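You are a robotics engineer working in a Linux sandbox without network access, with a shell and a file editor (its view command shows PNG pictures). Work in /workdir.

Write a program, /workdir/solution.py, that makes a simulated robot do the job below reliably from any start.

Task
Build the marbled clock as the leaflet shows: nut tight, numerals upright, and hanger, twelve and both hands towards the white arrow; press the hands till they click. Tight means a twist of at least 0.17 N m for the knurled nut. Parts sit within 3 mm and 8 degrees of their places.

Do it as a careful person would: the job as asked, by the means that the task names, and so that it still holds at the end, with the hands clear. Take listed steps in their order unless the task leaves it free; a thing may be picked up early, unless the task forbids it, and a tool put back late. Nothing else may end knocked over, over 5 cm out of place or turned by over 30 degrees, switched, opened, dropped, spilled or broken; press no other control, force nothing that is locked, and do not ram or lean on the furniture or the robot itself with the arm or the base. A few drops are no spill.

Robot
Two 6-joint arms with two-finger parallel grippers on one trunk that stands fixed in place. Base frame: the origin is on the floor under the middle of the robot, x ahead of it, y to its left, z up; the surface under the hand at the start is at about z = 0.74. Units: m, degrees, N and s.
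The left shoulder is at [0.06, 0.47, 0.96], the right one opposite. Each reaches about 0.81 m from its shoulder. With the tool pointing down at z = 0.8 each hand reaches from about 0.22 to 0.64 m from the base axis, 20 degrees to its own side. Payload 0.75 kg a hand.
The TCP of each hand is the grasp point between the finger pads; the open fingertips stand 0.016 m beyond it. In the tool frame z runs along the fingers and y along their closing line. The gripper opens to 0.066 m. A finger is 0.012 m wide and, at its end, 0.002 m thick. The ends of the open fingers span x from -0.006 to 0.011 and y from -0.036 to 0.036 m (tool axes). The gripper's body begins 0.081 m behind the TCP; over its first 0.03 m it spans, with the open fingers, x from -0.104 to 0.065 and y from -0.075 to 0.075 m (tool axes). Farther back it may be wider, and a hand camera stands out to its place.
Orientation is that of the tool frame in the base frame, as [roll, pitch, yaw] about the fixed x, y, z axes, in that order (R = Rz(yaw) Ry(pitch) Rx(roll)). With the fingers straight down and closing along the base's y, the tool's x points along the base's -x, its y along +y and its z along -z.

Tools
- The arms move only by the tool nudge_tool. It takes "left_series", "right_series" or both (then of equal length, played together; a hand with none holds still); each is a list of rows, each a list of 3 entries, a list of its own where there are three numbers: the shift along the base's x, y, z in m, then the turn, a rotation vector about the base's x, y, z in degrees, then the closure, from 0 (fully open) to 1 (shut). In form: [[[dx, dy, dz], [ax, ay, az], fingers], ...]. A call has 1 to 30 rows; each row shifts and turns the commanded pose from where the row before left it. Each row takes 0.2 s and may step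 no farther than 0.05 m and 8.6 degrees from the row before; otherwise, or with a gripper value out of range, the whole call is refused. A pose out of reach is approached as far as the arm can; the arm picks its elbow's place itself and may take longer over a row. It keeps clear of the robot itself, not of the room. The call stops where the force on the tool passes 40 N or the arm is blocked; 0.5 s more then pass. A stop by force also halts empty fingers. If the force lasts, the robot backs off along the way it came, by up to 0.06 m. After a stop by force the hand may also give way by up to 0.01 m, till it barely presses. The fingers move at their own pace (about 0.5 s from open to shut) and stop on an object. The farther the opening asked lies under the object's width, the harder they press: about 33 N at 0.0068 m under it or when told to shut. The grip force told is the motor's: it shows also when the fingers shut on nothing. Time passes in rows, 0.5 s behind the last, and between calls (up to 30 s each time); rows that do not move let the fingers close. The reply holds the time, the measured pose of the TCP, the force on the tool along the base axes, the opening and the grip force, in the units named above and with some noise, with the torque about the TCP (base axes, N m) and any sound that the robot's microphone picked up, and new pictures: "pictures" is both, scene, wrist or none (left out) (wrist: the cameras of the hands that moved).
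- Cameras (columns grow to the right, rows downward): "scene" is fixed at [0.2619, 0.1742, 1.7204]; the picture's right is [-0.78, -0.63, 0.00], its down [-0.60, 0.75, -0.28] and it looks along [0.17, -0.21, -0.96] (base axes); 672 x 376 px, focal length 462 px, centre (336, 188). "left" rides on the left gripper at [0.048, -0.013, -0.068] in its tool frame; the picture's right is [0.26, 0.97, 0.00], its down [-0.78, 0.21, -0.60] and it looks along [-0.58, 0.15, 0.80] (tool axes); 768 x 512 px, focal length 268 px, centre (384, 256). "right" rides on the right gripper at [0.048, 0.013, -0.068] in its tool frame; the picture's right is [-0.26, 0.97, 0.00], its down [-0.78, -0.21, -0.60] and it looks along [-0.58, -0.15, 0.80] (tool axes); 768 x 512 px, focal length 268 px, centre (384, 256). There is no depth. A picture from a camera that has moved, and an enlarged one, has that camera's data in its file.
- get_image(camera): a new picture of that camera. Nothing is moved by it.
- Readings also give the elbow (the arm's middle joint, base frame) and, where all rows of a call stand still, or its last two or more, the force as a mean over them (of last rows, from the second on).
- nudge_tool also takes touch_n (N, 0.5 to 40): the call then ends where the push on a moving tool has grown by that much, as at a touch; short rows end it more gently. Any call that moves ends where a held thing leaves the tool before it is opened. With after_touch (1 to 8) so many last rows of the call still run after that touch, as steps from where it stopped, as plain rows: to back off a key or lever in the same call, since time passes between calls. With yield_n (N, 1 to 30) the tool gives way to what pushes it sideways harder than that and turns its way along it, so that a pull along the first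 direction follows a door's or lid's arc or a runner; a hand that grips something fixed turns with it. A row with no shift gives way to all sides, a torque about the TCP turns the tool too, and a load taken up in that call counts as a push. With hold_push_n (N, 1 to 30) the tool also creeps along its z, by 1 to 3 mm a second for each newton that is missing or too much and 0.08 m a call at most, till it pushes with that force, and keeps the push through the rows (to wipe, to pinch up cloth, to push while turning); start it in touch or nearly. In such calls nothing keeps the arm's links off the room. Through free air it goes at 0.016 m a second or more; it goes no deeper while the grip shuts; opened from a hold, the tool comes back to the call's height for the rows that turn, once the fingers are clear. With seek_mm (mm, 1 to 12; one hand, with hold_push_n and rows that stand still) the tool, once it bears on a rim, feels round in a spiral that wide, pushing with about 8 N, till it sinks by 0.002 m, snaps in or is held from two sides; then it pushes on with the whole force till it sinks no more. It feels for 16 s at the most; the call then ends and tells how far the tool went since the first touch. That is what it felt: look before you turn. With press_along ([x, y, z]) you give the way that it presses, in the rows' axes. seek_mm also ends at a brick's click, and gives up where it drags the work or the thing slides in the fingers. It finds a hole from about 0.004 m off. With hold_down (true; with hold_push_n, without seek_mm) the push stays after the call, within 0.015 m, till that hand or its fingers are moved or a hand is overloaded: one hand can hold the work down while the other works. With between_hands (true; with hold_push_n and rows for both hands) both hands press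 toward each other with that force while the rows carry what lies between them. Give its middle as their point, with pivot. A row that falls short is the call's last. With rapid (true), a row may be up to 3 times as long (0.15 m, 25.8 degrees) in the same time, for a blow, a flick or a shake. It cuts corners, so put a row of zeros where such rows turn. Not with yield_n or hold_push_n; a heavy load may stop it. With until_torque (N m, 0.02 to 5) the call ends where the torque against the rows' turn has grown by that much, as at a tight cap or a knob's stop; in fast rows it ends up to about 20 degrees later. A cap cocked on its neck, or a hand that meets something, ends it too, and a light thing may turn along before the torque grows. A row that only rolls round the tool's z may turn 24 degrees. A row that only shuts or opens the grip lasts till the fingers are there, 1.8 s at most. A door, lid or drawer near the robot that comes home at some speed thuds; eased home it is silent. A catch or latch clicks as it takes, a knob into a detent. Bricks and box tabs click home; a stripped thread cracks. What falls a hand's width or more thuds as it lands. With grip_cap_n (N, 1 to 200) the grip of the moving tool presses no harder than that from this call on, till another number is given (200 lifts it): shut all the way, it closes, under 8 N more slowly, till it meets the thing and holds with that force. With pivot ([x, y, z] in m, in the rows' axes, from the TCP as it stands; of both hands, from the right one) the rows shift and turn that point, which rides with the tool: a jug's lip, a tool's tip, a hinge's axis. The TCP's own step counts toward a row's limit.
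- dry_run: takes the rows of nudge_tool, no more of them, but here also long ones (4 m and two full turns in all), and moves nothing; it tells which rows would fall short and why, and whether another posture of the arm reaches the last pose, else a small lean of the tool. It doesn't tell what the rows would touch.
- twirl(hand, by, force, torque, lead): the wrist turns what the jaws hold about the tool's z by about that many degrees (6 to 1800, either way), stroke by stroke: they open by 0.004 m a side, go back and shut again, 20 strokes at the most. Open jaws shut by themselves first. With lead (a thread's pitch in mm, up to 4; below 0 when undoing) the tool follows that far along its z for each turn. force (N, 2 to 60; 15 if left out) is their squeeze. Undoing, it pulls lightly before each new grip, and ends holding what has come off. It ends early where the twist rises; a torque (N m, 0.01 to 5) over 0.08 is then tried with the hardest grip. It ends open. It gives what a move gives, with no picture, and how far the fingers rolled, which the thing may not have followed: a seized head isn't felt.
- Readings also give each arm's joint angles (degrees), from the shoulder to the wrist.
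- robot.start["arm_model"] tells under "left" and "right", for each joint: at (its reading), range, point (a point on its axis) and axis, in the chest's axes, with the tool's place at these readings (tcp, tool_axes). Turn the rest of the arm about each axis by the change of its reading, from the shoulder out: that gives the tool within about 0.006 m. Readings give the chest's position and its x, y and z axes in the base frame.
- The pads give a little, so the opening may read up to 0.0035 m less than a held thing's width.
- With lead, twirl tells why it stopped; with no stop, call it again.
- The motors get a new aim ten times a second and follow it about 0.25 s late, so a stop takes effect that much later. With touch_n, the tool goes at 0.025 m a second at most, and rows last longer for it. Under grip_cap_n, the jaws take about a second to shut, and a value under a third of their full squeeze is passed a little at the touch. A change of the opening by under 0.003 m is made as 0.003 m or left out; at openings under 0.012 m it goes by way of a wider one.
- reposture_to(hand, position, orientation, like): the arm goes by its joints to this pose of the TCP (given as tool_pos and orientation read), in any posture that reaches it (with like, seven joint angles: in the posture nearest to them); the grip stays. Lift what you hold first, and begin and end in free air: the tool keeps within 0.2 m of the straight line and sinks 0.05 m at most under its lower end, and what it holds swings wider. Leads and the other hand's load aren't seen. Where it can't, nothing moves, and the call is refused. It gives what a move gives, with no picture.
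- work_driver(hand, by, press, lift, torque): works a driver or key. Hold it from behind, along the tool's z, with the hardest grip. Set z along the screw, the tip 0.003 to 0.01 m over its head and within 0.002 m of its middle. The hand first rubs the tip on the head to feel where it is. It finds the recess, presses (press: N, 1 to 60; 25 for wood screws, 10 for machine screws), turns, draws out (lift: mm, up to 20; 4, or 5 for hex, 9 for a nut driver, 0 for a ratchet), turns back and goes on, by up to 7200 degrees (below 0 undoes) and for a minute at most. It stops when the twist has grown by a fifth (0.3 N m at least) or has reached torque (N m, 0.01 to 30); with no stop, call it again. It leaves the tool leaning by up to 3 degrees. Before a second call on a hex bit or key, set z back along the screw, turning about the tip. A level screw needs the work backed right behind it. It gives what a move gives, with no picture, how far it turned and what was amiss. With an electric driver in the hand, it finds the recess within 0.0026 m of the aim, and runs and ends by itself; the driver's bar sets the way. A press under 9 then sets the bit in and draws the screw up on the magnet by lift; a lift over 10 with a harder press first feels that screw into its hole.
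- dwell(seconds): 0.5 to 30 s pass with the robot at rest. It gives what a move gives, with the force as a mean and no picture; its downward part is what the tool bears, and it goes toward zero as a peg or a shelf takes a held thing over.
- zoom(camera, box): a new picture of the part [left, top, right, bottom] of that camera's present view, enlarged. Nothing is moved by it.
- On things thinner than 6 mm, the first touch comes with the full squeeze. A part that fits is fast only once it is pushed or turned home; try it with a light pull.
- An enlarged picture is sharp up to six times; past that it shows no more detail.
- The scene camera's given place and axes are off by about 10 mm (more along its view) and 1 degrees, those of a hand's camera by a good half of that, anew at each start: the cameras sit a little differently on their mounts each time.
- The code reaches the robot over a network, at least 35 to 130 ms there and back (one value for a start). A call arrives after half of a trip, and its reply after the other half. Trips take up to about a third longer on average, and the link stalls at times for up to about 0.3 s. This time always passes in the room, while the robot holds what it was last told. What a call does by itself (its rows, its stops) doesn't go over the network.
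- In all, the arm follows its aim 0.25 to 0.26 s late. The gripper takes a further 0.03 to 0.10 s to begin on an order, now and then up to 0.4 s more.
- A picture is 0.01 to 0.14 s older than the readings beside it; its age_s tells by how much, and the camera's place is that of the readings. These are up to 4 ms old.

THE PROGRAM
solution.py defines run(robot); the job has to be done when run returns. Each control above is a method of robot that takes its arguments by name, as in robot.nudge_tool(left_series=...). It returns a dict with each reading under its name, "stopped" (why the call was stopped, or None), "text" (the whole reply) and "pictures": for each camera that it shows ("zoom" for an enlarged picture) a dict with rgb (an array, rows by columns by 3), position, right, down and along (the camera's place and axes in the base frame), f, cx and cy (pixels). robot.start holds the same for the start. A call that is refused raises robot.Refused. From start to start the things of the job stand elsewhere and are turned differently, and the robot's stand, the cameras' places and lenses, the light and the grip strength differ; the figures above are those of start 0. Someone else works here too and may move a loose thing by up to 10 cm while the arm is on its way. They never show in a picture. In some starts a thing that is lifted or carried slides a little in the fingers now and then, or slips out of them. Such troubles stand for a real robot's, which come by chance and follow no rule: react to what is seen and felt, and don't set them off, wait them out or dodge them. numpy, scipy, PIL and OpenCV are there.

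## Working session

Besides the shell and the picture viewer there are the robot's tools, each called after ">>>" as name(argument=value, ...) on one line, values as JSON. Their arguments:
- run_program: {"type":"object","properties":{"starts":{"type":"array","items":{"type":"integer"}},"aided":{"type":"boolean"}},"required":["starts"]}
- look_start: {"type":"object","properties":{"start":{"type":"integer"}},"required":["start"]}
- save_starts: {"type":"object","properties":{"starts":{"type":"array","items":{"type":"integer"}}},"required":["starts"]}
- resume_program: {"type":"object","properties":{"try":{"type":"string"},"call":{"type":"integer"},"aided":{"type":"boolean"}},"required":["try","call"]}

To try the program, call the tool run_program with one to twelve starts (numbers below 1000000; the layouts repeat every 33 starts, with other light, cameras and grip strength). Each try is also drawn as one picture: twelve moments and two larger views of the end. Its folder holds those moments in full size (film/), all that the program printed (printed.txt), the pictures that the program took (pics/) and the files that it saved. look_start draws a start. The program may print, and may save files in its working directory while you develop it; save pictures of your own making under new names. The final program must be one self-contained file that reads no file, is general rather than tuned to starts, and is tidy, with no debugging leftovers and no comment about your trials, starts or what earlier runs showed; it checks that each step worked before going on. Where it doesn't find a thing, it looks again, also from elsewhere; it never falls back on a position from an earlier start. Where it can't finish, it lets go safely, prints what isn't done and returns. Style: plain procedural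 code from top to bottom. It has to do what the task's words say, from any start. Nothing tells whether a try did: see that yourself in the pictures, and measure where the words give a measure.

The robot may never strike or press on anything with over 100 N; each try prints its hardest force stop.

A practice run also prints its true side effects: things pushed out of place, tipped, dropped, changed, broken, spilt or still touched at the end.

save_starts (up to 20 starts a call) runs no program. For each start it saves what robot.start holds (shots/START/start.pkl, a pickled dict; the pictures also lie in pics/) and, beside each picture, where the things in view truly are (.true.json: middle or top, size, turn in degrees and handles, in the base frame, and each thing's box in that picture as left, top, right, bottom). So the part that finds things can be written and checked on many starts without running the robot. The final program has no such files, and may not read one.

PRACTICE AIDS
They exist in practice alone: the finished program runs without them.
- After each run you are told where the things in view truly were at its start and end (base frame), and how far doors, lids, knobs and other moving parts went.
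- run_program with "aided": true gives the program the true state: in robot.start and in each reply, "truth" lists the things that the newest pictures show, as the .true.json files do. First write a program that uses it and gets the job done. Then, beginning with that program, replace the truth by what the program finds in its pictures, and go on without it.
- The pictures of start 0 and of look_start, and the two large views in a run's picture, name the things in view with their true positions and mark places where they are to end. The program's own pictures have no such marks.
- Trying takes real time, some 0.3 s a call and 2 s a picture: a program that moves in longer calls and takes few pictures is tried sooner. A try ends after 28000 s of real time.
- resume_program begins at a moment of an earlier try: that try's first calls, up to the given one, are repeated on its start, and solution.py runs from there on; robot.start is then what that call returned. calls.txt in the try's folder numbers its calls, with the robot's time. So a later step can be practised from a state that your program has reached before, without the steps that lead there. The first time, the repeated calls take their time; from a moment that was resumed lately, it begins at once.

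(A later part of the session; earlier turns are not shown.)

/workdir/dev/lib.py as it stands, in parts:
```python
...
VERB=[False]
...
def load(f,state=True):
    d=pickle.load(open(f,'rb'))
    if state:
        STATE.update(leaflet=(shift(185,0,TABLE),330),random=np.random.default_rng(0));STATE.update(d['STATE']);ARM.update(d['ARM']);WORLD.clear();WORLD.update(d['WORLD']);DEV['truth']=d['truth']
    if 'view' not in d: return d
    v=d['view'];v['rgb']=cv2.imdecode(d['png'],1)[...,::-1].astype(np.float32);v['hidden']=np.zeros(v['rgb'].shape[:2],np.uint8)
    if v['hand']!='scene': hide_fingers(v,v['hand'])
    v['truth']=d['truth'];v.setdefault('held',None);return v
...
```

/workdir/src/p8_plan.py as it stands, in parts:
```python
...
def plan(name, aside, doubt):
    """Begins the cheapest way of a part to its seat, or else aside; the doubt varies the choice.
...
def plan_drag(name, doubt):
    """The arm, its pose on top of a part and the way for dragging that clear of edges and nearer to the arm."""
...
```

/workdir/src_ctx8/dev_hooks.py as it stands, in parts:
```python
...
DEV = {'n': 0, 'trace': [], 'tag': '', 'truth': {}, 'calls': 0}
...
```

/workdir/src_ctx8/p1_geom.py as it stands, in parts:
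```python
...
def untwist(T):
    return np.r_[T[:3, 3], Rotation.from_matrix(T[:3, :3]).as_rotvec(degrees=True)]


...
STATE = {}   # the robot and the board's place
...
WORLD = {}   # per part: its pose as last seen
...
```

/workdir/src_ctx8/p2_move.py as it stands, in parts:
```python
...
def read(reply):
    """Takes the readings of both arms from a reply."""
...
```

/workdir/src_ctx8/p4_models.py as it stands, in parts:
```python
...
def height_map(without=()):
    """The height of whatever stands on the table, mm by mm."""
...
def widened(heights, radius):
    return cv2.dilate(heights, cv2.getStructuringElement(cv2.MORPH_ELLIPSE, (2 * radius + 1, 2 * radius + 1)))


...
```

>>> run_program(starts=[9,13,26,21,3,10,12,15,18,19,23,24], aided=true)

```text
start 9: the program ran to its end; ended at 1402 s after 1006 calls; force stops 0; side effects: none; picture: runs/044_start9/film.png
truly, at the start (base frame, m): clock hanger middle [0.555, -0.085, 0.761], turned -90.0 degrees; rubber washer middle [0.555, -0.15, 0.761], turned 90.0 degrees; marbled clock face middle [0.45, 0.255, 0.786], turned -65.0 degrees; numeral twelve peg middle [0.536, 0.159, 0.76], turned 123.0 degrees; numeral three peg middle [0.649, 0.069, 0.748], turned 177.0 degrees; numeral six peg middle [0.397, -0.086, 0.76], turned 81.0 degrees; numeral nine peg middle [0.3, -0.189, 0.76], turned -57.0 degrees; knurled nut middle [0.616, -0.032, 0.752], turned -33.0 degrees; hour hand middle [0.31, -0.003, 0.756], turned 92.0 degrees; minute hand middle [0.543, 0.017, 0.757], turned -133.0 degrees; clock movement middle [0.45, 0.05, 0.78], turned -90.0 degrees; green lesson board middle [0.45, 0.05, 0.761], turned -90.0 degrees; thin pin middle [0.336, 0.435, 0.774], turned 90.0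 degrees; thick pin middle [0.374, 0.435, 0.774], turned 90.0 degrees; thick pin middle [0.415, 0.436, 0.774], turned 90.0 degrees; thin pin middle [0.416, 0.475, 0.774], turned 90.0 degrees
truly, at the end (base frame, m): marbled clock face middle [0.45, 0.051, 0.778], turned -89.0 degrees; numeral twelve peg middle [0.512, 0.052, 0.783], turned -89.0 degrees; numeral three peg middle [0.45, -0.011, 0.783], turned -89.0 degrees; numeral six peg middle [0.388, 0.051, 0.783], turned -90.0 degrees; numeral nine peg middle [0.449, 0.113, 0.783], turned -90.0 degrees; knurled nut middle [0.449, 0.05, 0.786], turned -84.0 degrees; hour hand middle [0.461, 0.051, 0.797], turned -89.0 degrees; minute hand middle [0.47, 0.051, 0.808], turned -89.0 degrees; thin pin middle [0.416, 0.475, 0.774], turned 90.0 degrees; thin pin middle [0.455, 0.476, 0.774], turned 90.0 degrees; thick pin middle [0.335, 0.474, 0.774], turned 90.0 degrees; thin pin middle [0.336, 0.435, 0.774], turned 90.0 degrees; thick pin middle [0.374, 0.435, 0.774], turned 90.0 degrees; thick pin middle [0.415, 0.436, 0.774], turned 90.0 degrees; guide peg middle [0.374, 0.475, 0.765], turned 90.0 degrees; pin block middle [0.395, 0.455, 0.753], turned -90.0 degrees
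The clock is built.

start 13: the program ran to its end; ended at 1007 s after 763 calls; force stops 0; side effects: none; picture: runs/044_start13/film.png
truly, at the start (base frame, m): clock hanger middle [0.505, -0.085, 0.761], turned -90.0 degrees; rubber washer middle [0.505, -0.15, 0.761], turned 90.0 degrees; marbled clock face middle [0.4, 0.255, 0.786], turned -65.0 degrees; numeral twelve peg middle [0.608, -0.221, 0.748], turned -150.0 degrees; numeral three peg middle [0.294, 0.077, 0.76], turned -19.0 degrees; numeral six peg middle [0.517, 0.021, 0.76], turned -52.0 degrees; numeral nine peg middle [0.424, 0.126, 0.76], turned 89.0 degrees; knurled nut middle [0.504, 0.084, 0.756], turned -84.0 degrees; hour hand middle [0.327, 0.011, 0.756], turned -174.0 degrees; minute hand middle [0.337, -0.106, 0.757], turned -167.0 degrees; clock movement middle [0.4, 0.05, 0.78], turned -90.0 degrees; green lesson board middle [0.4, 0.05, 0.761], turned -90.0 degrees; thick pin middle [0.324, 0.435, 0.774], turned 90.0 degrees; thin pin middle [0.286, 0.435, 0.774], turned 90.0 degrees; thick pin middle [0.365, 0.436, 0.774], turned 90.0 degrees; thin pin middle [0.366, 0.475, 0.774], turned 90.0 degrees
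truly, at the end (base frame, m): 
Not done: numeral twelve in its socket, numeral three in its socket, numeral six in its socket, numeral nine in its socket, hour hand pressed on, minute hand pressed on.

start 26: the program ran to its end; ended at 1476 s after 1061 calls; force stops 0; side effects: none; picture: runs/044_start26/film.png
truly, at the start (base frame, m): clock hanger middle [0.505, -0.035, 0.761], turned -90.0 degrees; rubber washer middle [0.505, -0.1, 0.761], turned 90.0 degrees; marbled clock face middle [0.4, 0.305, 0.786], turned -65.0 degrees; numeral twelve peg middle [0.368, -0.063, 0.76], turned 56.0 degrees; numeral three peg middle [0.32, -0.039, 0.76], turned -61.0 degrees; numeral six peg middle [0.481, 0.008, 0.76], turned -134.0 degrees; numeral nine peg middle [0.594, -0.053, 0.748], turned 41.0 degrees; knurled nut middle [0.356, -0.119, 0.756], turned 78.0 degrees; hour hand middle [0.307, 0.156, 0.756], turned 49.0 degrees; minute hand middle [0.276, 0.26, 0.757], turned -26.0 degrees; clock movement middle [0.4, 0.1, 0.78], turned -90.0 degrees; green lesson board middle [0.4, 0.1, 0.761], turned -90.0 degrees; thick pin middle [0.365, 0.486, 0.774], turned 90.0 degrees; thick pin middle [0.324, 0.485, 0.774], turned 90.0 degrees; thin pin middle [0.405, 0.526, 0.774], turned 90.0 degrees; thin pin middle [0.366, 0.525, 0.774], turned 90.0 degrees
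truly, at the end (base frame, m): marbled clock face middle [0.4, 0.101, 0.778], turned -90.0 degrees; numeral twelve peg middle [0.462, 0.1, 0.783], turned -90.0 degrees; numeral three peg middle [0.4, 0.039, 0.783], turned -90.0 degrees; numeral six peg middle [0.339, 0.101, 0.783], turned -90.0 degrees; numeral nine peg middle [0.401, 0.162, 0.783], turned -90.0 degrees; knurled nut middle [0.4, 0.1, 0.786], turned 105.0 degrees; hour hand middle [0.412, 0.1, 0.797], turned -90.0 degrees; minute hand middle [0.421, 0.101, 0.808], turned -89.0 degrees; thin pin middle [0.366, 0.525, 0.774], turned 90.0 degrees; thin pin middle [0.405, 0.526, 0.774], turned 90.0 degrees; thick pin middle [0.365, 0.486, 0.774], turned 90.0 degrees; thick pin middle [0.324, 0.485, 0.774], turned 90.0 degrees; thin pin middle [0.286, 0.485, 0.774], turned 90.0 degrees; guide peg middle [0.324, 0.525, 0.765], turned 90.0 degrees; pin block middle [0.345, 0.505, 0.753], turned -90.0 degrees; clamp knob middle [0.485, 0.505, 0.749], turned 90.0 degrees
The clock is built.

start 21: the program ran to its end; ended at 1304 s after 1022 calls; force stops 0; side effects: none; picture: runs/044_start21/film.png
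truly, at the start (base frame, m): clock hanger middle [0.555, 0.015, 0.761], turned -90.0 degrees; rubber washer middle [0.555, -0.05, 0.761], turned 90.0 degrees; marbled clock face middle [0.45, 0.355, 0.786], turned -65.0 degrees; numeral twelve peg middle [0.36, -0.068, 0.76], turned 108.0 degrees; numeral three peg middle [0.36, 0.21, 0.76], turned -67.0 degrees; numeral six peg middle [0.319, 0.002, 0.76], turned 143.0 degrees; numeral nine peg middle [0.519, 0.266, 0.76], turned -95.0 degrees; knurled nut middle [0.556, 0.064, 0.756], turned -126.0 degrees; hour hand middle [0.417, -0.076, 0.756], turned -170.0 degrees; minute hand middle [0.333, 0.277, 0.757], turned 8.0 degrees; clock movement middle [0.45, 0.15, 0.78], turned -90.0 degrees; green lesson board middle [0.45, 0.15, 0.761], turned -90.0 degrees; thin pin middle [0.336, 0.535, 0.774], turned 90.0 degrees; folded paint shirt middle [0.43, -0.285, 0.771], turned -89.0 degrees; thick pin middle [0.374, 0.536, 0.774], turned 90.0 degrees; thick pin middle [0.415, 0.536, 0.774], turned 90.0 degrees
truly, at the end (base frame, m): marbled clock face middle [0.45, 0.151, 0.778], turned -89.0 degrees; numeral twelve peg middle [0.511, 0.151, 0.783], turned -89.0 degrees; numeral three peg middle [0.45, 0.088, 0.783], turned -89.0 degrees; numeral six peg middle [0.388, 0.15, 0.783], turned -89.0 degrees; numeral nine peg middle [0.449, 0.212, 0.783], turned -90.0 degrees; knurled nut middle [0.449, 0.151, 0.786], turned -158.0 degrees; hour hand middle [0.461, 0.151, 0.797], turned -89.0 degrees; minute hand middle [0.47, 0.151, 0.808], turned -89.0 degrees; thin pin middle [0.336, 0.535, 0.774], turned 90.0 degrees; thick pin middle [0.374, 0.536, 0.774], turned 90.0 degrees; pin block middle [0.395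, 0.555, 0.753], turned -90.0 degrees; clamp knob middle [0.535, 0.555, 0.749], turned 90.0 degrees; folded paint shirt middle [0.43, -0.285, 0.771], turned -89.0 degrees; folded paint shirt middle [0.44, -0.28, 0.75], turned -91.0 degrees; comb bar middle [0.525, 0.83, 0.826], turned -90.0 degrees; comb handle middle [0.332, 0.83, 0.772], turned -90.0 degrees
The clock is built.

start 3: the program ran to its end; ended at 1397 s after 1037 calls; force stops 0; side effects: none; picture: runs/044_start3/film.png
truly, at the start (base frame, m): clock hanger middle [0.555, -0.085, 0.761], turned -90.0 degrees; rubber washer middle [0.555, -0.15, 0.761], turned 90.0 degrees; marbled clock face middle [0.45, 0.255, 0.786], turned -65.0 degrees; numeral twelve peg middle [0.563, 0.052, 0.76], turned 19.0 degrees; numeral three peg middle [0.564, 0.126, 0.76], turned 31.0 degrees; numeral six peg middle [0.594, -0.026, 0.76], turned -48.0 degrees; numeral nine peg middle [0.502, -0.158, 0.76], turned 88.0 degrees; knurled nut middle [0.363, 0.023, 0.756], turned 11.0 degrees; hour hand middle [0.305, -0.003, 0.756], turned 176.0 degrees; minute hand middle [0.308, 0.08, 0.757], turned -129.0 degrees; clock movement middle [0.45, 0.05, 0.78], turned -90.0 degrees; thin pin middle [0.336, 0.435, 0.774], turned 90.0 degrees; green lesson board middle [0.45, 0.05, 0.761], turned -90.0 degrees; thick pin middle [0.374, 0.435, 0.774], turned 90.0 degrees; thick pin middle [0.415, 0.436, 0.774], turned 90.0 degrees; folded paint shirt middle [0.43, -0.385, 0.771], turned -89.0 degrees
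truly, at the end (base frame, m): marbled clock face middle [0.45, 0.051, 0.778], turned -90.0 degrees; numeral twelve peg middle [0.511, 0.051, 0.783], turned -90.0 degrees; numeral three peg middle [0.45, -0.011, 0.783], turned -90.0 degrees; numeral six peg middle [0.388, 0.05, 0.783], turned -91.0 degrees; numeral nine peg middle [0.449, 0.113, 0.783], turned -90.0 degrees; knurled nut middle [0.45, 0.05, 0.786], turned -128.0 degrees; hour hand middle [0.462, 0.051, 0.797], turned -89.0 degrees; minute hand middle [0.471, 0.051, 0.808], turned -90.0 degrees; thin pin middle [0.416, 0.475, 0.774], turned 90.0 degrees; thin pin middle [0.455, 0.476, 0.774], turned 90.0 degrees; thick pin middle [0.335, 0.474, 0.774], turned 90.0 degrees; thin pin middle [0.336, 0.435, 0.774], turned 90.0 degrees; thick pin middle [0.374, 0.435, 0.774], turned 90.0 degrees; thick pin middle [0.415, 0.436, 0.774], turned 90.0 degrees; guide peg middle [0.374, 0.475, 0.765], turned 90.0 degrees; pin block middle [0.395, 0.455, 0.753], turned -90.0 degrees
The clock is built.

start 10: the program ran to its end; ended at 1273 s after 941 calls; force stops 0; side effects: none; picture: runs/044_start10/film.png
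truly, at the start (base frame, m): clock hanger middle [0.505, -0.135, 0.761], turned -90.0 degrees; rubber washer middle [0.505, -0.2, 0.761], turned 90.0 degrees; marbled clock face middle [0.4, 0.205, 0.786], turned -65.0 degrees; numeral twelve peg middle [0.327, -0.274, 0.76], turned 44.0 degrees; numeral three peg middle [0.457, 0.006, 0.76], turned -19.0 degrees; numeral six peg middle [0.557, -0.283, 0.76], turned -56.0 degrees; numeral nine peg middle [0.287, -0.085, 0.76], turned 29.0 degrees; knurled nut middle [0.494, -0.054, 0.756], turned -100.0 degrees; hour hand middle [0.545, -0.038, 0.756], turned 179.0 degrees; minute hand middle [0.366, -0.091, 0.757], turned -106.0 degrees; clock movement middle [0.4, 0.0, 0.78], turned -90.0 degrees; folded paint shirt middle [0.38, -0.435, 0.771], turned -89.0 degrees; green lesson board middle [0.4, 0.0, 0.761], turned -90.0 degrees; folded paint shirt middle [0.39, -0.431, 0.75], turned -91.0 degrees; thin pin middle [0.286, 0.385, 0.774], turned 90.0 degrees; thick pin middle [0.324, 0.385, 0.774], turned 90.0 degrees
truly, at the end (base frame, m): marbled clock face middle [0.4, 0.0, 0.778], turned -89.0 degrees; numeral twelve peg middle [0.462, 0.001, 0.783], turned -89.0 degrees; numeral three peg middle [0.401, -0.062, 0.783], turned -89.0 degrees; numeral six peg middle [0.338, -0.001, 0.783], turned -89.0 degrees; numeral nine peg middle [0.398, 0.062, 0.783], turned -89.0 degrees; knurled nut middle [0.4, 0.0, 0.786], turned -165.0 degrees; hour hand middle [0.412, 0.0, 0.797], turned -88.0 degrees; minute hand middle [0.421, -0.001, 0.808], turned -91.0 degrees; thin pin middle [0.405, 0.426, 0.774], turned 90.0 degrees; folded paint shirt middle [0.38, -0.435, 0.771], turned -89.0 degrees; thick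 pin middle [0.365, 0.386, 0.774], turned 90.0 degrees; thick pin middle [0.285, 0.424, 0.774], turned 90.0 degrees; thick pin middle [0.324, 0.385, 0.774], turned 90.0 degrees; thin pin middle [0.286, 0.385, 0.774], turned 90.0 degrees; folded paint shirt middle [0.39, -0.431, 0.75], turned -91.0 degrees; pin block middle [0.345, 0.405, 0.753], turned -90.0 degrees
The clock is built.

start 12: the program ran to its end; ended at 1263 s after 940 calls; force stops 0; side effects: none; picture: runs/044_start12/film.png
truly, at the start (base frame, m): clock hanger middle [0.555, -0.135, 0.761], turned -90.0 degrees; rubber washer middle [0.555, -0.2, 0.761], turned 90.0 degrees; marbled clock face middle [0.45, 0.205, 0.786], turned -65.0 degrees; numeral twelve peg middle [0.607, -0.205, 0.76], turned -166.0 degrees; numeral three peg middle [0.431, -0.236, 0.76], turned -59.0 degrees; numeral six peg middle [0.351, -0.062, 0.76], turned -75.0 degrees; numeral nine peg middle [0.315, 0.062, 0.76], turned -50.0 degrees; knurled nut middle [0.507, -0.282, 0.756], turned 81.0 degrees; hour hand middle [0.338, 0.136, 0.756], turned 113.0 degrees; minute hand middle [0.361, -0.219, 0.757], turned 102.0 degrees; clock movement middle [0.45, 0.0, 0.78], turned -90.0 degrees; green lesson board middle [0.45, 0.0, 0.761], turned -90.0 degrees; thin pin middle [0.336, 0.385, 0.774], turned 90.0 degrees; thick pin middle [0.374, 0.386, 0.774], turned 90.0 degrees; thick pin middle [0.415, 0.386, 0.774], turned 90.0 degrees; thick pin middle [0.335, 0.424, 0.774], turned 90.0 degrees
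truly, at the end (base frame, m): marbled clock face middle [0.45, 0.001, 0.778], turned -91.0 degrees; numeral twelve peg middle [0.512, 0.0, 0.783], turned -91.0 degrees; numeral three peg middle [0.448, -0.061, 0.783], turned -91.0 degrees; numeral six peg middle [0.388, 0.002, 0.783], turned -92.0 degrees; numeral nine peg middle [0.451, 0.062, 0.783], turned -92.0 degrees; knurled nut middle [0.449, 0.0, 0.786], turned 142.0 degrees; hour hand middle [0.461, 0.0, 0.797], turned -90.0 degrees; minute hand middle [0.47, 0.0, 0.808], turned -92.0 degrees; thin pin middle [0.416, 0.425, 0.774], turned 90.0 degrees; thin pin middle [0.455, 0.426, 0.774], turned 90.0 degrees; thick pin middle [0.335, 0.424, 0.774], turned 90.0 degrees; guide peg middle [0.374, 0.425, 0.765], turned 90.0 degrees; thin pin middle [0.336, 0.385, 0.774], turned 90.0 degrees; thick pin middle [0.374, 0.386, 0.774], turned 90.0 degrees; thick pin middle [0.415, 0.386, 0.774], turned 90.0 degrees; folded paint shirt middle [0.43, -0.435, 0.771], turned -89.0 degrees
The clock is built.

start 15: the program ran to its end; ended at 1244 s after 946 calls; force stops 0; side effects: none; picture: runs/044_start15/film.png
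truly, at the start (base frame, m): clock hanger middle [0.505, -0.135, 0.761], turned -90.0 degrees; rubber washer middle [0.505, -0.2, 0.761], turned 90.0 degrees; marbled clock face middle [0.4, 0.205, 0.786], turned -65.0 degrees; numeral twelve peg middle [0.478, -0.049, 0.76], turned 10.0 degrees; numeral three peg middle [0.427, 0.077, 0.76], turned -142.0 degrees; numeral six peg middle [0.452, -0.215, 0.76], turned -6.0 degrees; numeral nine peg middle [0.523, 0.019, 0.76], turned 29.0 degrees; knurled nut middle [0.323, -0.012, 0.756], turned -169.0 degrees; hour hand middle [0.538, 0.109, 0.756], turned -75.0 degrees; minute hand middle [0.386, -0.246, 0.757], turned 180.0 degrees; clock movement middle [0.4, 0.0, 0.78], turned -90.0 degrees; green lesson board middle [0.4, 0.0, 0.761], turned -90.0 degrees; thick pin middle [0.365, 0.386, 0.774], turned 90.0 degrees; thick pin middle [0.324, 0.386, 0.774], turned 90.0 degrees; thin pin middle [0.286, 0.385, 0.774], turned 90.0 degrees; thin pin middle [0.366, 0.425, 0.774], turned 90.0 degrees
truly, at the end (base frame, m): marbled clock face middle [0.399, 0.0, 0.778], turned -92.0 degrees; numeral twelve peg middle [0.461, -0.002, 0.783], turned -92.0 degrees; numeral three peg middle [0.397, -0.062, 0.783], turned -92.0 degrees; numeral six peg middle [0.337, 0.002, 0.783], turned -92.0 degrees; numeral nine peg middle [0.401, 0.062, 0.783], turned -93.0 degrees; knurled nut middle [0.399, -0.001, 0.786], turned -144.0 degrees; hour hand middle [0.411, -0.001, 0.797], turned -90.0 degrees; minute hand middle [0.42, -0.001, 0.808], turned -90.0 degrees; thin pin middle [0.405, 0.426, 0.774], turned 90.0 degrees; thin pin middle [0.366, 0.425, 0.774], turned 90.0 degrees; folded paint shirt middle [0.38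, -0.435, 0.771], turned -89.0 degrees; thick pin middle [0.365, 0.386, 0.774], turned 90.0 degrees; guide peg middle [0.324, 0.425, 0.765], turned 90.0 degrees; thick pin middle [0.285, 0.424, 0.774], turned 90.0 degrees; thick pin middle [0.324, 0.386, 0.774], turned 90.0 degrees; thin pin middle [0.286, 0.385, 0.774], turned 90.0 degrees
The clock is built.

start 18: the program ran to its end; ended at 1316 s after 997 calls; force stops 0; side effects: none; picture: runs/044_start18/film.png
truly, at the start (base frame, m): clock hanger middle [0.555, -0.085, 0.761], turned -90.0 degrees; rubber washer middle [0.555, -0.15, 0.761], turned 90.0 degrees; marbled clock face middle [0.45, 0.255, 0.786], turned -65.0 degrees; numeral twelve peg middle [0.446, -0.019, 0.76], turned -28.0 degrees; numeral three peg middle [0.299, 0.066, 0.76], turned -69.0 degrees; numeral six peg middle [0.514, -0.225, 0.76], turned -76.0 degrees; numeral nine peg middle [0.349, 0.154, 0.76], turned 139.0 degrees; knurled nut middle [0.386, -0.152, 0.756], turned 12.0 degrees; hour hand middle [0.373, 0.076, 0.756], turned -31.0 degrees; minute hand middle [0.382, -0.085, 0.757], turned -146.0 degrees; thick pin middle [0.415, 0.436, 0.774], turned 90.0 degrees; thick pin middle [0.374, 0.435, 0.774], turned 90.0 degrees; thin pin middle [0.336, 0.435, 0.774], turned 90.0 degrees; thin pin middle [0.416, 0.475, 0.774], turned 90.0 degrees; thin pin middle [0.455, 0.476, 0.774], turned 90.0 degrees; clock movement middle [0.45, 0.05, 0.78], turned -90.0 degrees
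truly, at the end (base frame, m): marbled clock face middle [0.45, 0.049, 0.778], turned -93.0 degrees; numeral twelve peg middle [0.512, 0.046, 0.783], turned -92.0 degrees; numeral three peg middle [0.448, -0.013, 0.783], turned -93.0 degrees; numeral six peg middle [0.388, 0.052, 0.783], turned -91.0 degrees; numeral nine peg middle [0.453, 0.111, 0.783], turned -93.0 degrees; knurled nut middle [0.45, 0.049, 0.786], turned 51.0 degrees; hour hand middle [0.462, 0.049, 0.797], turned -91.0 degrees; minute hand middle [0.471, 0.049, 0.808], turned -90.0 degrees; thin pin middle [0.416, 0.475, 0.774], turned 90.0 degrees; thin pin middle [0.455, 0.476, 0.774], turned 90.0 degrees; thick pin middle [0.335, 0.474, 0.774], turned 90.0 degrees; thin pin middle [0.336, 0.435, 0.774], turned 90.0 degrees; thick pin middle [0.374, 0.435, 0.774], turned 90.0 degrees; thick pin middle [0.415, 0.436, 0.774], turned 90.0 degrees; guide peg middle [0.374, 0.475, 0.765], turned 90.0 degrees; pin block middle [0.395, 0.455, 0.753], turned -90.0 degrees
The clock is built.

start 19: the program ran to its end; ended at 1210 s after 878 calls; force stops 0; side effects: none; picture: runs/044_start19/film.png
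truly, at the start (base frame, m): clock hanger middle [0.505, -0.135, 0.761], turned -90.0 degrees; rubber washer middle [0.505, -0.2, 0.761], turned 90.0 degrees; marbled clock face middle [0.4, 0.205, 0.786], turned -65.0 degrees; numeral twelve peg middle [0.507, -0.044, 0.76], turned -86.0 degrees; numeral three peg middle [0.268, -0.165, 0.76], turned 118.0 degrees; numeral six peg middle [0.334, -0.242, 0.76], turned 134.0 degrees; numeral nine peg middle [0.474, -0.284, 0.76], turned -54.0 degrees; knurled nut middle [0.365, -0.075, 0.756], turned -179.0 degrees; hour hand middle [0.313, 0.161, 0.756], turned 6.0 degrees; minute hand middle [0.287, 0.088, 0.757], turned -108.0 degrees; clock movement middle [0.4, 0.0, 0.78], turned -90.0 degrees; green lesson board middle [0.4, 0.0, 0.761], turned -90.0 degrees; folded paint shirt middle [0.38, -0.435, 0.771], turned -89.0 degrees; folded paint shirt middle [0.39, -0.431, 0.75], turned -91.0 degrees; thin pin middle [0.286, 0.385, 0.774], turned 90.0 degrees; thick pin middle [0.324, 0.385, 0.774], turned 90.0 degrees
truly, at the end (base frame, m): marbled clock face middle [0.4, 0.0, 0.778], turned -89.0 degrees; numeral twelve peg middle [0.462, 0.002, 0.783], turned -89.0 degrees; numeral three peg middle [0.401, -0.061, 0.783], turned -89.0 degrees; numeral six peg middle [0.338, 0.0, 0.783], turned -89.0 degrees; numeral nine peg middle [0.399, 0.062, 0.783], turned -91.0 degrees; knurled nut middle [0.4, 0.0, 0.786], turned 158.0 degrees; hour hand middle [0.412, 0.0, 0.797], turned -90.0 degrees; minute hand middle [0.421, 0.0, 0.808], turned -90.0 degrees; thin pin middle [0.405, 0.426, 0.774], turned 90.0 degrees; folded paint shirt middle [0.38, -0.435, 0.771], turned -89.0 degrees; thick pin middle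 [0.365, 0.386, 0.774], turned 90.0 degrees; thick pin middle [0.285, 0.424, 0.774], turned 90.0 degrees; thick pin middle [0.324, 0.385, 0.774], turned 90.0 degrees; thin pin middle [0.286, 0.385, 0.774], turned 90.0 degrees; folded paint shirt middle [0.39, -0.431, 0.75], turned -91.0 degrees; pin block middle [0.345, 0.405, 0.753], turned -90.0 degrees
The clock is built.

start 23: the program ran to its end; ended at 1424 s after 1089 calls; force stops 0; side effects: none; picture: runs/044_start23/film.png
truly, at the start (base frame, m): clock hanger middle [0.505, 0.015, 0.761], turned -90.0 degrees; rubber washer middle [0.505, -0.05, 0.761], turned 90.0 degrees; marbled clock face middle [0.4, 0.355, 0.786], turned -65.0 degrees; numeral twelve peg middle [0.337, -0.07, 0.76], turned 163.0 degrees; numeral three peg middle [0.534, 0.275, 0.76], turned 32.0 degrees; numeral six peg middle [0.267, -0.079, 0.76], turned -97.0 degrees; numeral nine peg middle [0.393, -0.096, 0.76], turned 0.0 degrees; knurled nut middle [0.441, 0.075, 0.756], turned -92.0 degrees; hour hand middle [0.538, 0.083, 0.756], turned 24.0 degrees; minute hand middle [0.51, 0.195, 0.757], turned -52.0 degrees; clock movement middle [0.4, 0.15, 0.78], turned -90.0 degrees; green lesson board middle [0.4, 0.15, 0.761], turned -90.0 degrees; thin pin middle [0.286, 0.535, 0.774], turned 90.0 degrees; thick pin middle [0.324, 0.536, 0.774], turned 90.0 degrees; thick pin middle [0.365, 0.536, 0.774], turned 90.0 degrees; thin pin middle [0.366, 0.575, 0.774], turned 90.0 degrees
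truly, at the end (base frame, m): marbled clock face middle [0.4, 0.15, 0.778], turned -91.0 degrees; numeral twelve peg middle [0.462, 0.15, 0.783], turned -90.0 degrees; numeral three peg middle [0.399, 0.089, 0.783], turned -91.0 degrees; numeral six peg middle [0.338, 0.152, 0.783], turned -91.0 degrees; numeral nine peg middle [0.401, 0.212, 0.783], turned -92.0 degrees; knurled nut middle [0.4, 0.15, 0.786], turned -79.0 degrees; hour hand middle [0.412, 0.15, 0.797], turned -91.0 degrees; minute hand middle [0.421, 0.15, 0.808], turned -90.0 degrees; thick pin middle [0.365, 0.536, 0.774], turned 90.0 degrees; thin pin middle [0.405, 0.576, 0.774], turned 90.0 degrees; thick pin middle [0.324, 0.536, 0.774], turned 90.0 degrees; pin block middle [0.345, 0.555, 0.753], turned -90.0 degrees; clamp knob middle [0.485, 0.555, 0.749], turned 90.0 degrees; folded paint shirt middle [0.38, -0.285, 0.771], turned -89.0 degrees; folded paint shirt middle [0.39, -0.28, 0.75], turned -91.0 degrees; comb bar middle [0.475, 0.83, 0.826], turned -90.0 degrees
The clock is built.

start 24: the program ran to its end; ended at 1253 s after 929 calls; force stops 0; side effects: none; picture: runs/044_start24/film.png
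truly, at the start (base frame, m): clock hanger middle [0.605, -0.135, 0.761], turned -90.0 degrees; rubber washer middle [0.605, -0.2, 0.761], turned 90.0 degrees; marbled clock face middle [0.5, 0.205, 0.786], turned -65.0 degrees; numeral twelve peg middle [0.439, -0.245, 0.76], turned -21.0 degrees; numeral three peg middle [0.395, -0.269, 0.76], turned 160.0 degrees; numeral six peg middle [0.656, -0.08, 0.76], turned 163.0 degrees; numeral nine peg middle [0.376, -0.078, 0.76], turned -36.0 degrees; knurled nut middle [0.547, -0.246, 0.756], turned -53.0 degrees; hour hand middle [0.406, 0.12, 0.756], turned -163.0 degrees; minute hand middle [0.38, 0.048, 0.757], turned -119.0 degrees; clock movement middle [0.5, 0.0, 0.78], turned -90.0 degrees; green lesson board middle [0.5, 0.0, 0.761], turned -90.0 degrees; thin pin middle [0.386, 0.385, 0.774], turned 90.0 degrees; thick pin middle [0.424, 0.386, 0.774], turned 90.0 degrees; thick pin middle [0.465, 0.386, 0.774], turned 90.0 degrees; thick pin middle [0.385, 0.424, 0.774], turned 90.0 degrees
truly, at the end (base frame, m): marbled clock face middle [0.499, 0.0, 0.778], turned -89.0 degrees; numeral twelve peg middle [0.561, 0.0, 0.783], turned -89.0 degrees; numeral three peg middle [0.5, -0.062, 0.783], turned -89.0 degrees; numeral six peg middle [0.437, -0.001, 0.783], turned -90.0 degrees; numeral nine peg middle [0.498, 0.061, 0.783], turned -89.0 degrees; knurled nut middle [0.499, -0.001, 0.786], turned -33.0 degrees; hour hand middle [0.511, 0.0, 0.797], turned -89.0 degrees; minute hand middle [0.52, 0.0, 0.808], turned -89.0 degrees; thick pin middle [0.385, 0.424, 0.774], turned 90.0 degrees; thin pin middle [0.386, 0.385, 0.774], turned 90.0 degrees; thick pin middle [0.424, 0.386, 0.774],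 turned 90.0 degrees; thin pin middle [0.505, 0.426, 0.774], turned 90.0 degrees; thick pin middle [0.465, 0.386, 0.774], turned 90.0 degrees; folded paint shirt middle [0.48, -0.434, 0.771], turned -89.0 degrees; pin block middle [0.445, 0.405, 0.753], turned -90.0 degrees; folded paint shirt middle [0.49, -0.43, 0.75], turned -91.0 degrees
The clock is built.
```

```bash
cd /workdir && python3 dev/brief.py 044; grep -n "STEP nut" runs/044_start13/notes.txt | cut -c1-100; awk '/STEP nut/{f=1} f' runs/044_start13/notes.txt | grep -v "calib\| pic \| face " | cut -c1-200 | head -90
```

```text
3 Po1:han Po0:was PPo1:fac Po1:nut Po0:twe Po1:thr Po1:six PPo2:nin Po0*:hou Po0*:min  0/0
9 Po1:han Po1:was PPo1:fac PPo1:nut Po1:twe PPPPo1:thr Po1:six Po6:nin Po1*:hou Po2*:min  0/1
10 Po0:han Po0:was PPPPo0:fac Po1:nut Po6:twe Po0:thr Po0:six Po1:nin Po3*:hou Po5*:min  -1/1
12 Po1:han Po2:was Po0:fac Po1:nut Po2:twe Po0:thr Po1:six Po1:nin Po1*:hou Po9*:min  -2/-1
13 Po1:han Po0:was PPPPPo0:fac Po0:nut ?:tweFAIL  2/2
15 Po0:han Po1:was PP?Po1:fac Po1:nut Po3:twe Po1:thr Po0:six Po1:nin Po1*:hou Po6*:min  -3/-2
18 Po1:han Po1:was PPPo0:fac Po1:nut Po1:twe Po1:thr Po0:six Po1:nin Po0*:hou Po1*:min  -2/-3
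19 Po0:han Po2:was PPo0:fac Po1:nut Po0:twe Po1:thr Po6:six Po1:nin Po1*:hou Po1*:min  -1/1
21 P!Po0:han Po0:was PPo1:fac Po1:nut Po1Po0:twe Po1:thr Po0Po1Po1:six Po0:nin Po1*:hou Po1*:min  6/1
23 Po1:han Po0:was PPPo0:fac Po0:nut Po0:twe Po1:thr Po1:six Po1:nin Po1*:hou Po3PPo2*:min  -4/-1
24 Po1:han Po1:was Po1:fac Po3:nut Po2:twe Po1:thr Po0:six Po0:nin Po1*:hou Po1*:min  -6/1
26 PP^Po0:han Po0:was PPo1:fac Po0:nut Po8:twe Po2:thr Po1:six PPPo0:nin Po1*:hou Po2*:min  1/0
398: 872.5 STEP nut True ('movement', array([ -1.,   1., 780.]), 0.0, 0) ('hanger', array([ -0.99,  
 872.5 STEP nut True ('movement', array([ -1.,   1., 780.]), 0.0, 0) ('hanger', array([ -0.99,   0.51, 770.  ]), 2.0, 0) ('face', array([ -1.,   1., 778.]), 2.0, 0) ('nut', array([ -1.,   1., 786.]), 
 872.5 CHECKPOINT nut call 676
 872.5 plan twelve right total 21.17 lean 35.0 G [ -8.62  -3.14 -10.67] [-0.34  0.94 -0.  ]
 886.3 again twelve [ 0.  0.  0. -0.  0.  0.] 0.0 0.0
 892.1 search twelve [ 223.64 -301.03  783.02] tilt 66.94 outline 0.07 share 0.18 gap 31.59 0.22 -0.66
 897.5 try twelve [ 235.51 -317.17  747.  ] 1.72
 902.2 search twelve [ 235.5  -316.87  744.5 ] tilt 180.0 outline 0.56 share 0.66 gap 1.82 0.67 1.14
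 902.2 plan twelve right total inf lean 5.0 G [  4.45   0.   -12.77] [ 0. -1. -0.]
 902.2 plan twelve right total inf lean 5.0 G [  4.45   0.   -12.77] [ 0. -1. -0.]
 902.2 plan twelve right total inf lean -55.0 G [  3.08   6.29 -12.84] [-0.9   0.44  0.  ]
 902.2 plan drag twelve right inf 2.75 [20.  0.  0.] 0.0 -45
 912.0 search twelve [ 235.44 -316.74  744.5 ] tilt 180.0 outline 0.78 share 0.62 gap 0.85 0.73 1.27
 912.0 plan twelve right total inf lean 5.0 G [  4.45   0.   -12.77] [ 0. -1. -0.]
 912.0 plan twelve right total inf lean -55.0 G [ -3.92   5.81 -12.84] [-0.83 -0.56  0.  ]
 912.0 plan drag twelve right inf 3.59 [20.  0.  0.] 0.0 -45
 921.9 search twelve [ 235.38 -316.73  744.5 ] tilt 180.0 outline 0.62 share 0.73 gap 0.29 0.74 1.24
 921.9 plan twelve right total inf lean 5.0 G [  4.45   0.   -12.77] [ 0. -1. -0.]
 921.9 plan drag twelve right inf 2.01 [20.  0.  0.] 0.0 -45
 930.0 search twelve [ 235.51 -316.76  744.5 ] tilt 180.0 outline 0.6 share 0.74 gap 0.61 0.71 1.24
 930.0 plan twelve right total inf lean 5.0 G [  4.45   0.   -12.77] [ 0. -1. -0.]
 930.0 plan twelve right total inf lean -55.0 G [  7.     0.09 -12.84] [-0.01  1.    0.  ]
 930.0 plan drag twelve right inf 2.67 [20.  0.  0.] 0.0 -45
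 940.0 search twelve [ 235.43 -316.86  744.5 ] tilt 180.0 outline 0.61 share 0.64 gap 1.26 0.74 1.19
 940.0 plan twelve right total inf lean 5.0 G [  4.45   0.   -12.77] [ 0. -1. -0.]
 940.0 plan twelve right total inf lean -55.0 G [  7.     0.07 -12.84] [-0.01  1.    0.  ]
 940.0 plan drag twelve right inf 4.81 [20.  0.  0.] 0.0 -45
 950.4 search twelve [ 235.48 -316.74  744.5 ] tilt 180.0 outline 0.78 share 0.61 gap 0.98 0.7 1.25
 950.4 plan twelve right total inf lean 5.0 G [  4.45   0.   -12.77] [ 0. -1. -0.]
 950.4 plan twelve right total inf lean 5.0 G [  4.45   0.   -12.77] [ 0. -1. -0.]
 950.4 plan drag twelve right inf 2.15 [20.  0.  0.] 0.0 -45
 958.3 search twelve [ 235.46 -316.69  744.5 ] tilt 180.0 outline 0.62 share 0.68 gap 0.08 0.73 1.21
 958.3 plan twelve right total inf lean 5.0 G [  4.45   0.   -12.77] [ 0. -1. -0.]
 958.3 plan drag twelve right inf 6.26 [20.  0.  0.] 0.0 -45
 966.6 search twelve [ 235.52 -316.75  744.5 ] tilt 180.0 outline 0.61 share 0.71 gap 0.59 0.73 1.23
 966.6 plan twelve right total inf lean 5.0 G [  4.45   0.   -12.77] [ 0. -1. -0.]
 966.6 plan twelve right total inf lean -55.0 G [  7.     0.01 -12.84] [-0.  1.  0.]
 966.6 plan drag twelve right inf 9.66 [20.  0.  0.] 0.0 -45
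 976.6 search twelve [ 235.49 -316.66  744.5 ] tilt 180.0 outline 0.62 share 0.74 gap 0.64 0.72 1.25
 976.6 plan twelve right total inf lean 5.0 G [  4.45   0.   -12.77] [ 0. -1. -0.]
 976.6 plan drag twelve right inf 8.07 [20.  0.  0.] 0.0 -45
 984.7 search twelve [ 235.47 -316.67  744.5 ] tilt 180.0 outline 0.57 share 0.67 gap 1.08 0.7 1.17
 984.7 plan twelve right total inf lean 5.0 G [  4.45   0.   -12.77] [ 0. -1. -0.]
 984.7 plan drag twelve right inf 7.87 [20.  0.  0.] 0.0 -45
 992.4 search twelve [ 235.53 -316.6   744.5 ] tilt 180.0 outline 0.78 share 0.67 gap 0.61 0.76 1.31
 992.4 plan twelve right total inf lean 5.0 G [  4.45   0.   -12.77] [ 0. -1. -0.]
 992.4 plan twelve right total inf lean -55.0 G [ -3.74   5.92 -12.84] [-0.85 -0.53  0.  ]
 992.4 plan drag twelve right inf 9.54 [20.  0.  0.] 0.0 -45
1002.1 search twelve [ 235.43 -316.87  744.5 ] tilt 180.0 outline 0.59 share 0.73 gap 1.17 0.74 1.23
1002.1 STEP twelve False ('movement', array([ -1.,   1., 780.]), 0.0, 0) ('hanger', array([ -0.99,   0.51, 770.  ]), 2.0, 0) ('face', array([ -1.,   1., 778.]), 2.0, 0) ('twelve', array([ 208., -271.,
```

```bash
cd /workdir && awk '/STEP nut/{f=1} f' runs/044_start13/notes.txt | grep " pic " | head -14; grep leaflet runs/044_start13/notes.txt; ls runs/044_start13/film; cat dev/show.py
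```

```text
 886.3 pic 136 right pick_twelve
 886.3 pic 137 right pick_twelve
 889.5 pic 138 right inspect_twelve
 889.5 pic 139 right inspect_twelve
 892.1 pic 140 right inspect_twelve
 892.1 pic 141 right inspect_twelve
 895.4 pic 142 right survey
 897.5 pic 143 right survey
 899.8 pic 144 right inspect_twelve
 899.8 pic 145 right inspect_twelve
 902.2 pic 146 right inspect_twelve
 902.2 pic 147 right inspect_twelve
 909.8 pic 148 right inspect_twelve
 909.8 pic 149 right inspect_twelve
 122.2 leaflet [216.89 -12.97 740.     0.     0.    -0.5 ] 2.38 0
00_0s.png
01_37s.png
02_71s.png
03_119s.png
04_174s.png
05_249s.png
06_311s.png
07_444s.png
08_610s.png
09_798s.png
10_887s.png
11_1007s.png
exec(open('/workdir/dev/lib.py').read())
# show.py rundir ncols scale ids...
d=sys.argv[1];ids=[]
for a in sys.argv[4:]:
    p=[int(x) for x in a.split(':')];ids+=p if len(p)==1 else list(range(p[0],p[1]+1,p[2] if len(p)>2 else 1))
sc=float(sys.argv[3])
save('a.png',tile([label(cv2.resize(load(f'{d}/v{i:03d}.pkl')['rgb'],None,fx=sc,fy=sc,interpolation=cv2.INTER_AREA),i) for i in ids if os.path.exists(f'{d}/v{i:03d}.pkl')],int(sys.argv[2])))
```

View /workdir/runs/044_start13/film.png

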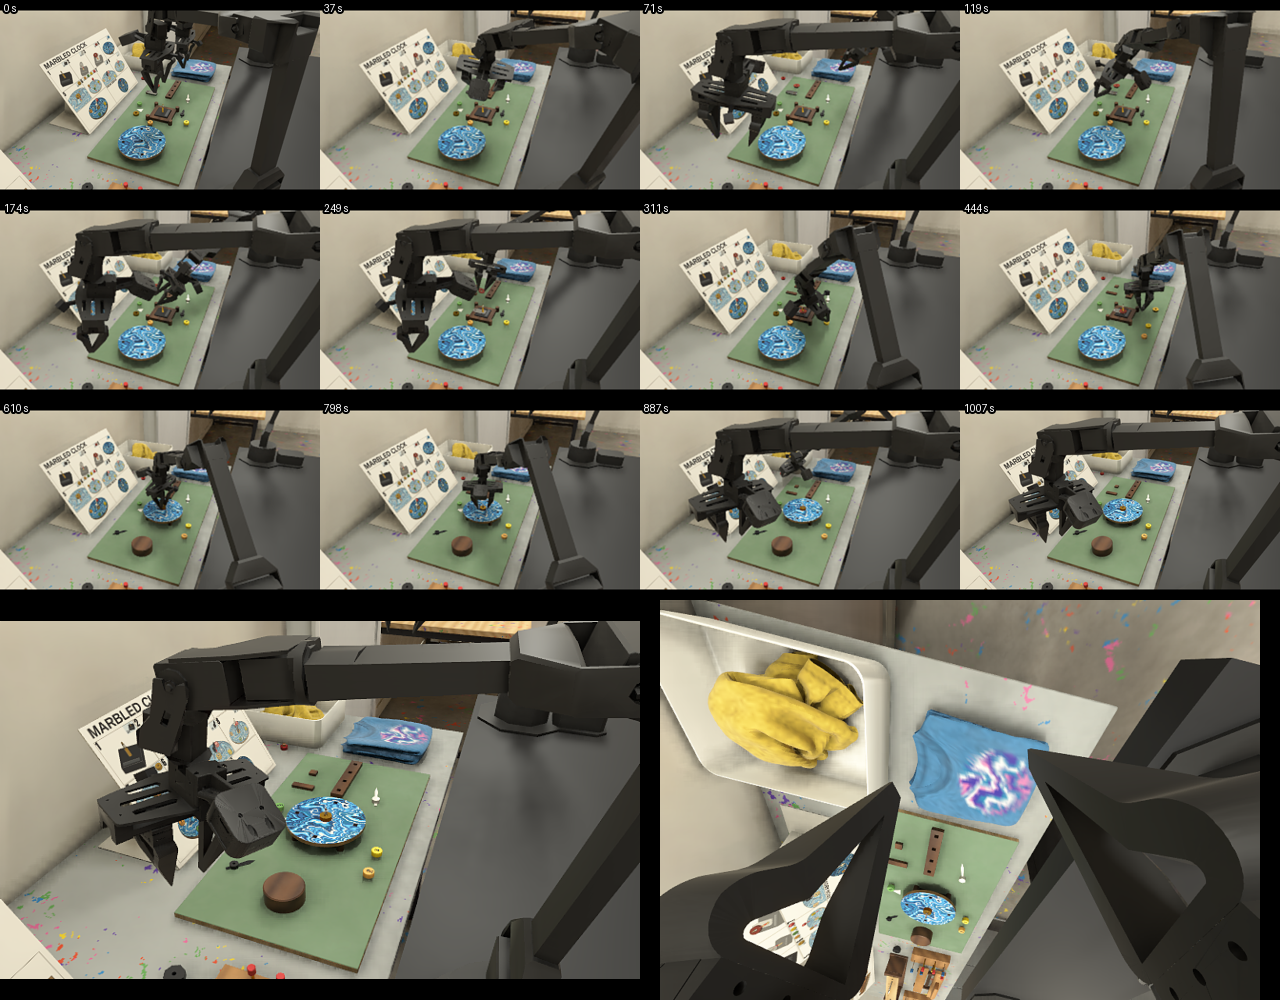

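```bash
cd /workdir && python3 dev/show.py runs/044_start13 2 0.85 142 143 144 146
```

```text
(no output)
```

View /workdir/pics/a.png

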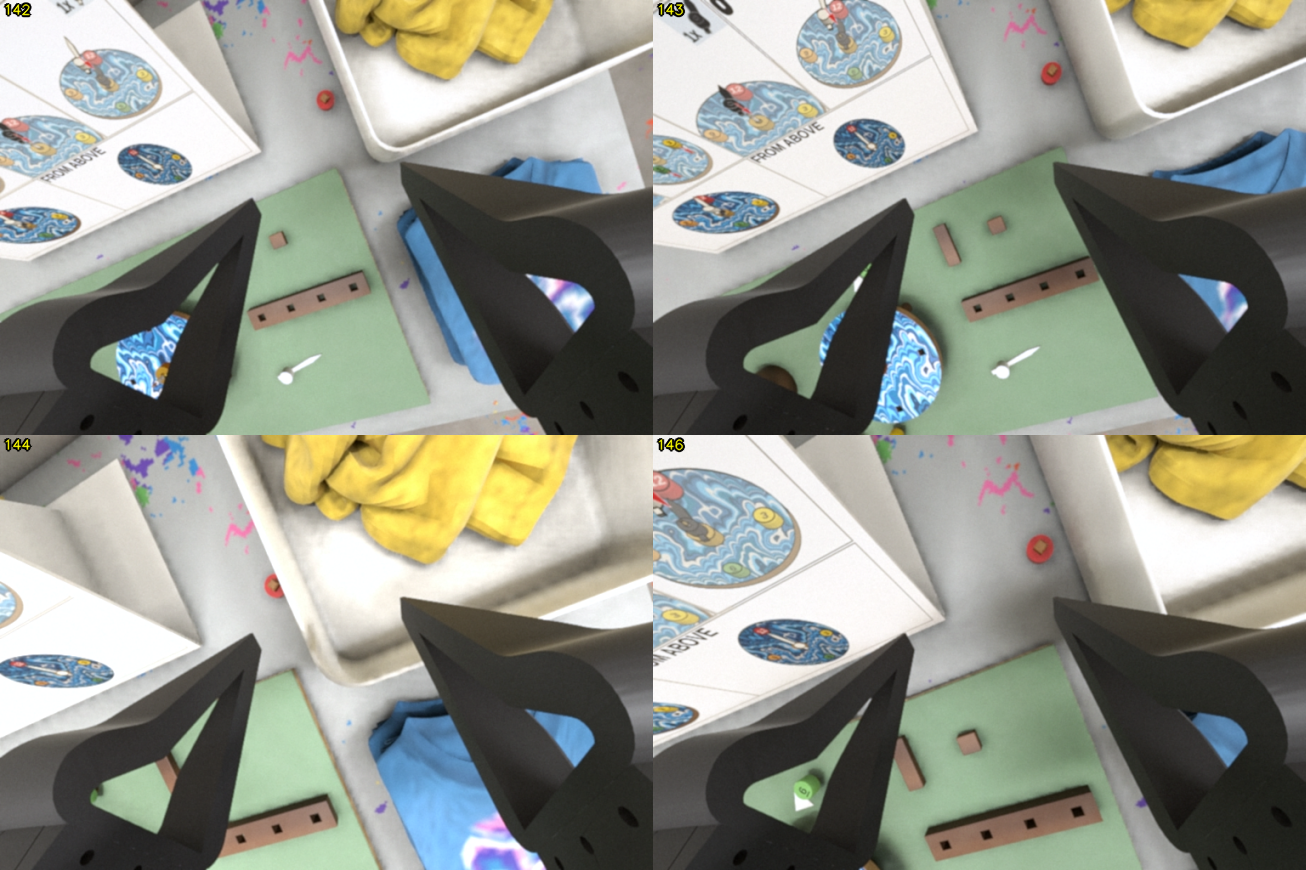

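```bash
cd /workdir && cat > /tmp/t2.py <<'EOF'
exec(open('/workdir/dev/lib.py').read())
VERB[0]=True
d=load('/workdir/runs/044_start13/end.pkl')
for n,t in DEV['truth'].items():
    if any(k in n for k in ('tub','leaflet','bowl','glove','shirt','easel','card')): print(n,t['centre'],t['size'],t['yaw'])
print(untwist(WORLD['twelve']), STATE['leaflet'][0][:3,3])
for radii in ((3,7,14),(2,4,8),(1,2,4)):
    def room_for(name):
        heights = height_map([name])
        return [widened(heights, radius) for radius in radii]
    print(radii)
    t=time.time()
    h,G,true,S,onward=plan('twelve',False,0)
    print(h,true,time.time()-t)
    print(plan_drag('twelve',0)[::2])
EOF
python3 /tmp/t2.py
```

```text
folded paint shirt [0.39, -0.381, 0.75] [0.189, 0.229, 0.021] -91.0
leaflet [0.712, 0.038, 0.873] [0.42, 0.193, 0.265] -90.0Traceback (most recent call last):
  File "/tmp/t2.py", line 5, in <module>
    if any(k in n for k in ('tub','leaflet','bowl','glove','shirt','easel','card')): print(n,t['centre'],t['size'],t['yaw'])
                                                                                                         ~^^^^^^^^
KeyError: 'size'
```

```bash
cd /workdir && sed -i "s/print(n,t\['centre'\],t\['size'\],t\['yaw'\])/print(n,{k:v for k,v in t.items() if k!='box'})/; s/if any(k in n.*card')): /if t['centre'][1]<-0.3: /" /tmp/t2.py && python3 /tmp/t2.py
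```

```text
folded paint shirt {'name': 'folded paint shirt', 'centre': [0.39, -0.381, 0.75], 'size': [0.189, 0.229, 0.021], 'yaw': -91.0, 'tilt': 0, 'foot_top_z': [0.738, 0.762]}
yellow paint shirt {'name': 'yellow paint shirt', 'centre': [0.699, -0.408, 0.776], 'corners': [[0.582, -0.455, 0.752], [0.664, -0.508, 0.746], [0.799, -0.337, 0.748], [0.75, -0.307, 0.748]], 'top_z': 0.855, 'own_corners': [[0.695, -0.329, 0.745], [0.703, -0.401, 0.745], [0.601, -0.457, 0.745], [0.776, -0.353, 0.745]], 'lies_open': 0.21, 'neck': [0.676, -0.492, 0.749]}
shirt basket {'name': 'shirt basket', 'centre': [0.69, -0.405, 0.782], 'size': [0.3, 0.23, 0.085], 'yaw': 180.0, 'tilt': 0, 'foot_top_z': [0.74, 0.825]}
[ 235.43 -316.87  744.5   179.97    3.07    0.  ] [216.89 -12.97 740.  ]
(3, 7, 14)
plan twelve right total inf lean 5.0 G [  4.45   0.   -12.77] [ 0. -1. -0.]
plan twelve right total inf lean 5.0 G [  4.45   0.   -12.77] [ 0. -1. -0.]
plan twelve right total inf lean -55.0 G [  7.     0.24 -12.84] [-0.03  1.    0.  ]
None False 3.9217867851257324
plan drag twelve right inf 2.0 [20.  0.  0.] 0.0 -45
(None, array([20.,  0.,  0.]))
(2, 4, 8)
plan twelve right total inf lean 5.0 G [  4.45   0.   -12.77] [ 0. -1. -0.]
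plan twelve right total inf lean 5.0 G [  4.45   0.   -12.77] [ 0. -1. -0.]
plan twelve right total inf lean -55.0 G [  7.     0.24 -12.84] [-0.03  1.    0.  ]
None False 3.534297227859497
plan drag twelve right inf 2.0 [20.  0.  0.] 0.0 -45
(None, array([20.,  0.,  0.]))
(1, 2, 4)
plan twelve right total inf lean 5.0 G [  4.45   0.   -12.77] [ 0. -1. -0.]
plan twelve right total inf lean 5.0 G [  4.45   0.   -12.77] [ 0. -1. -0.]
plan twelve right total inf lean -55.0 G [  7.     0.24 -12.84] [-0.03  1.    0.  ]
None False 3.718169927597046
plan drag twelve right 12.54 0.0 [-41.57  17.22   0.  ] 140.0 -45
('right', array([-41.57,  17.22,   0.  ]))
```

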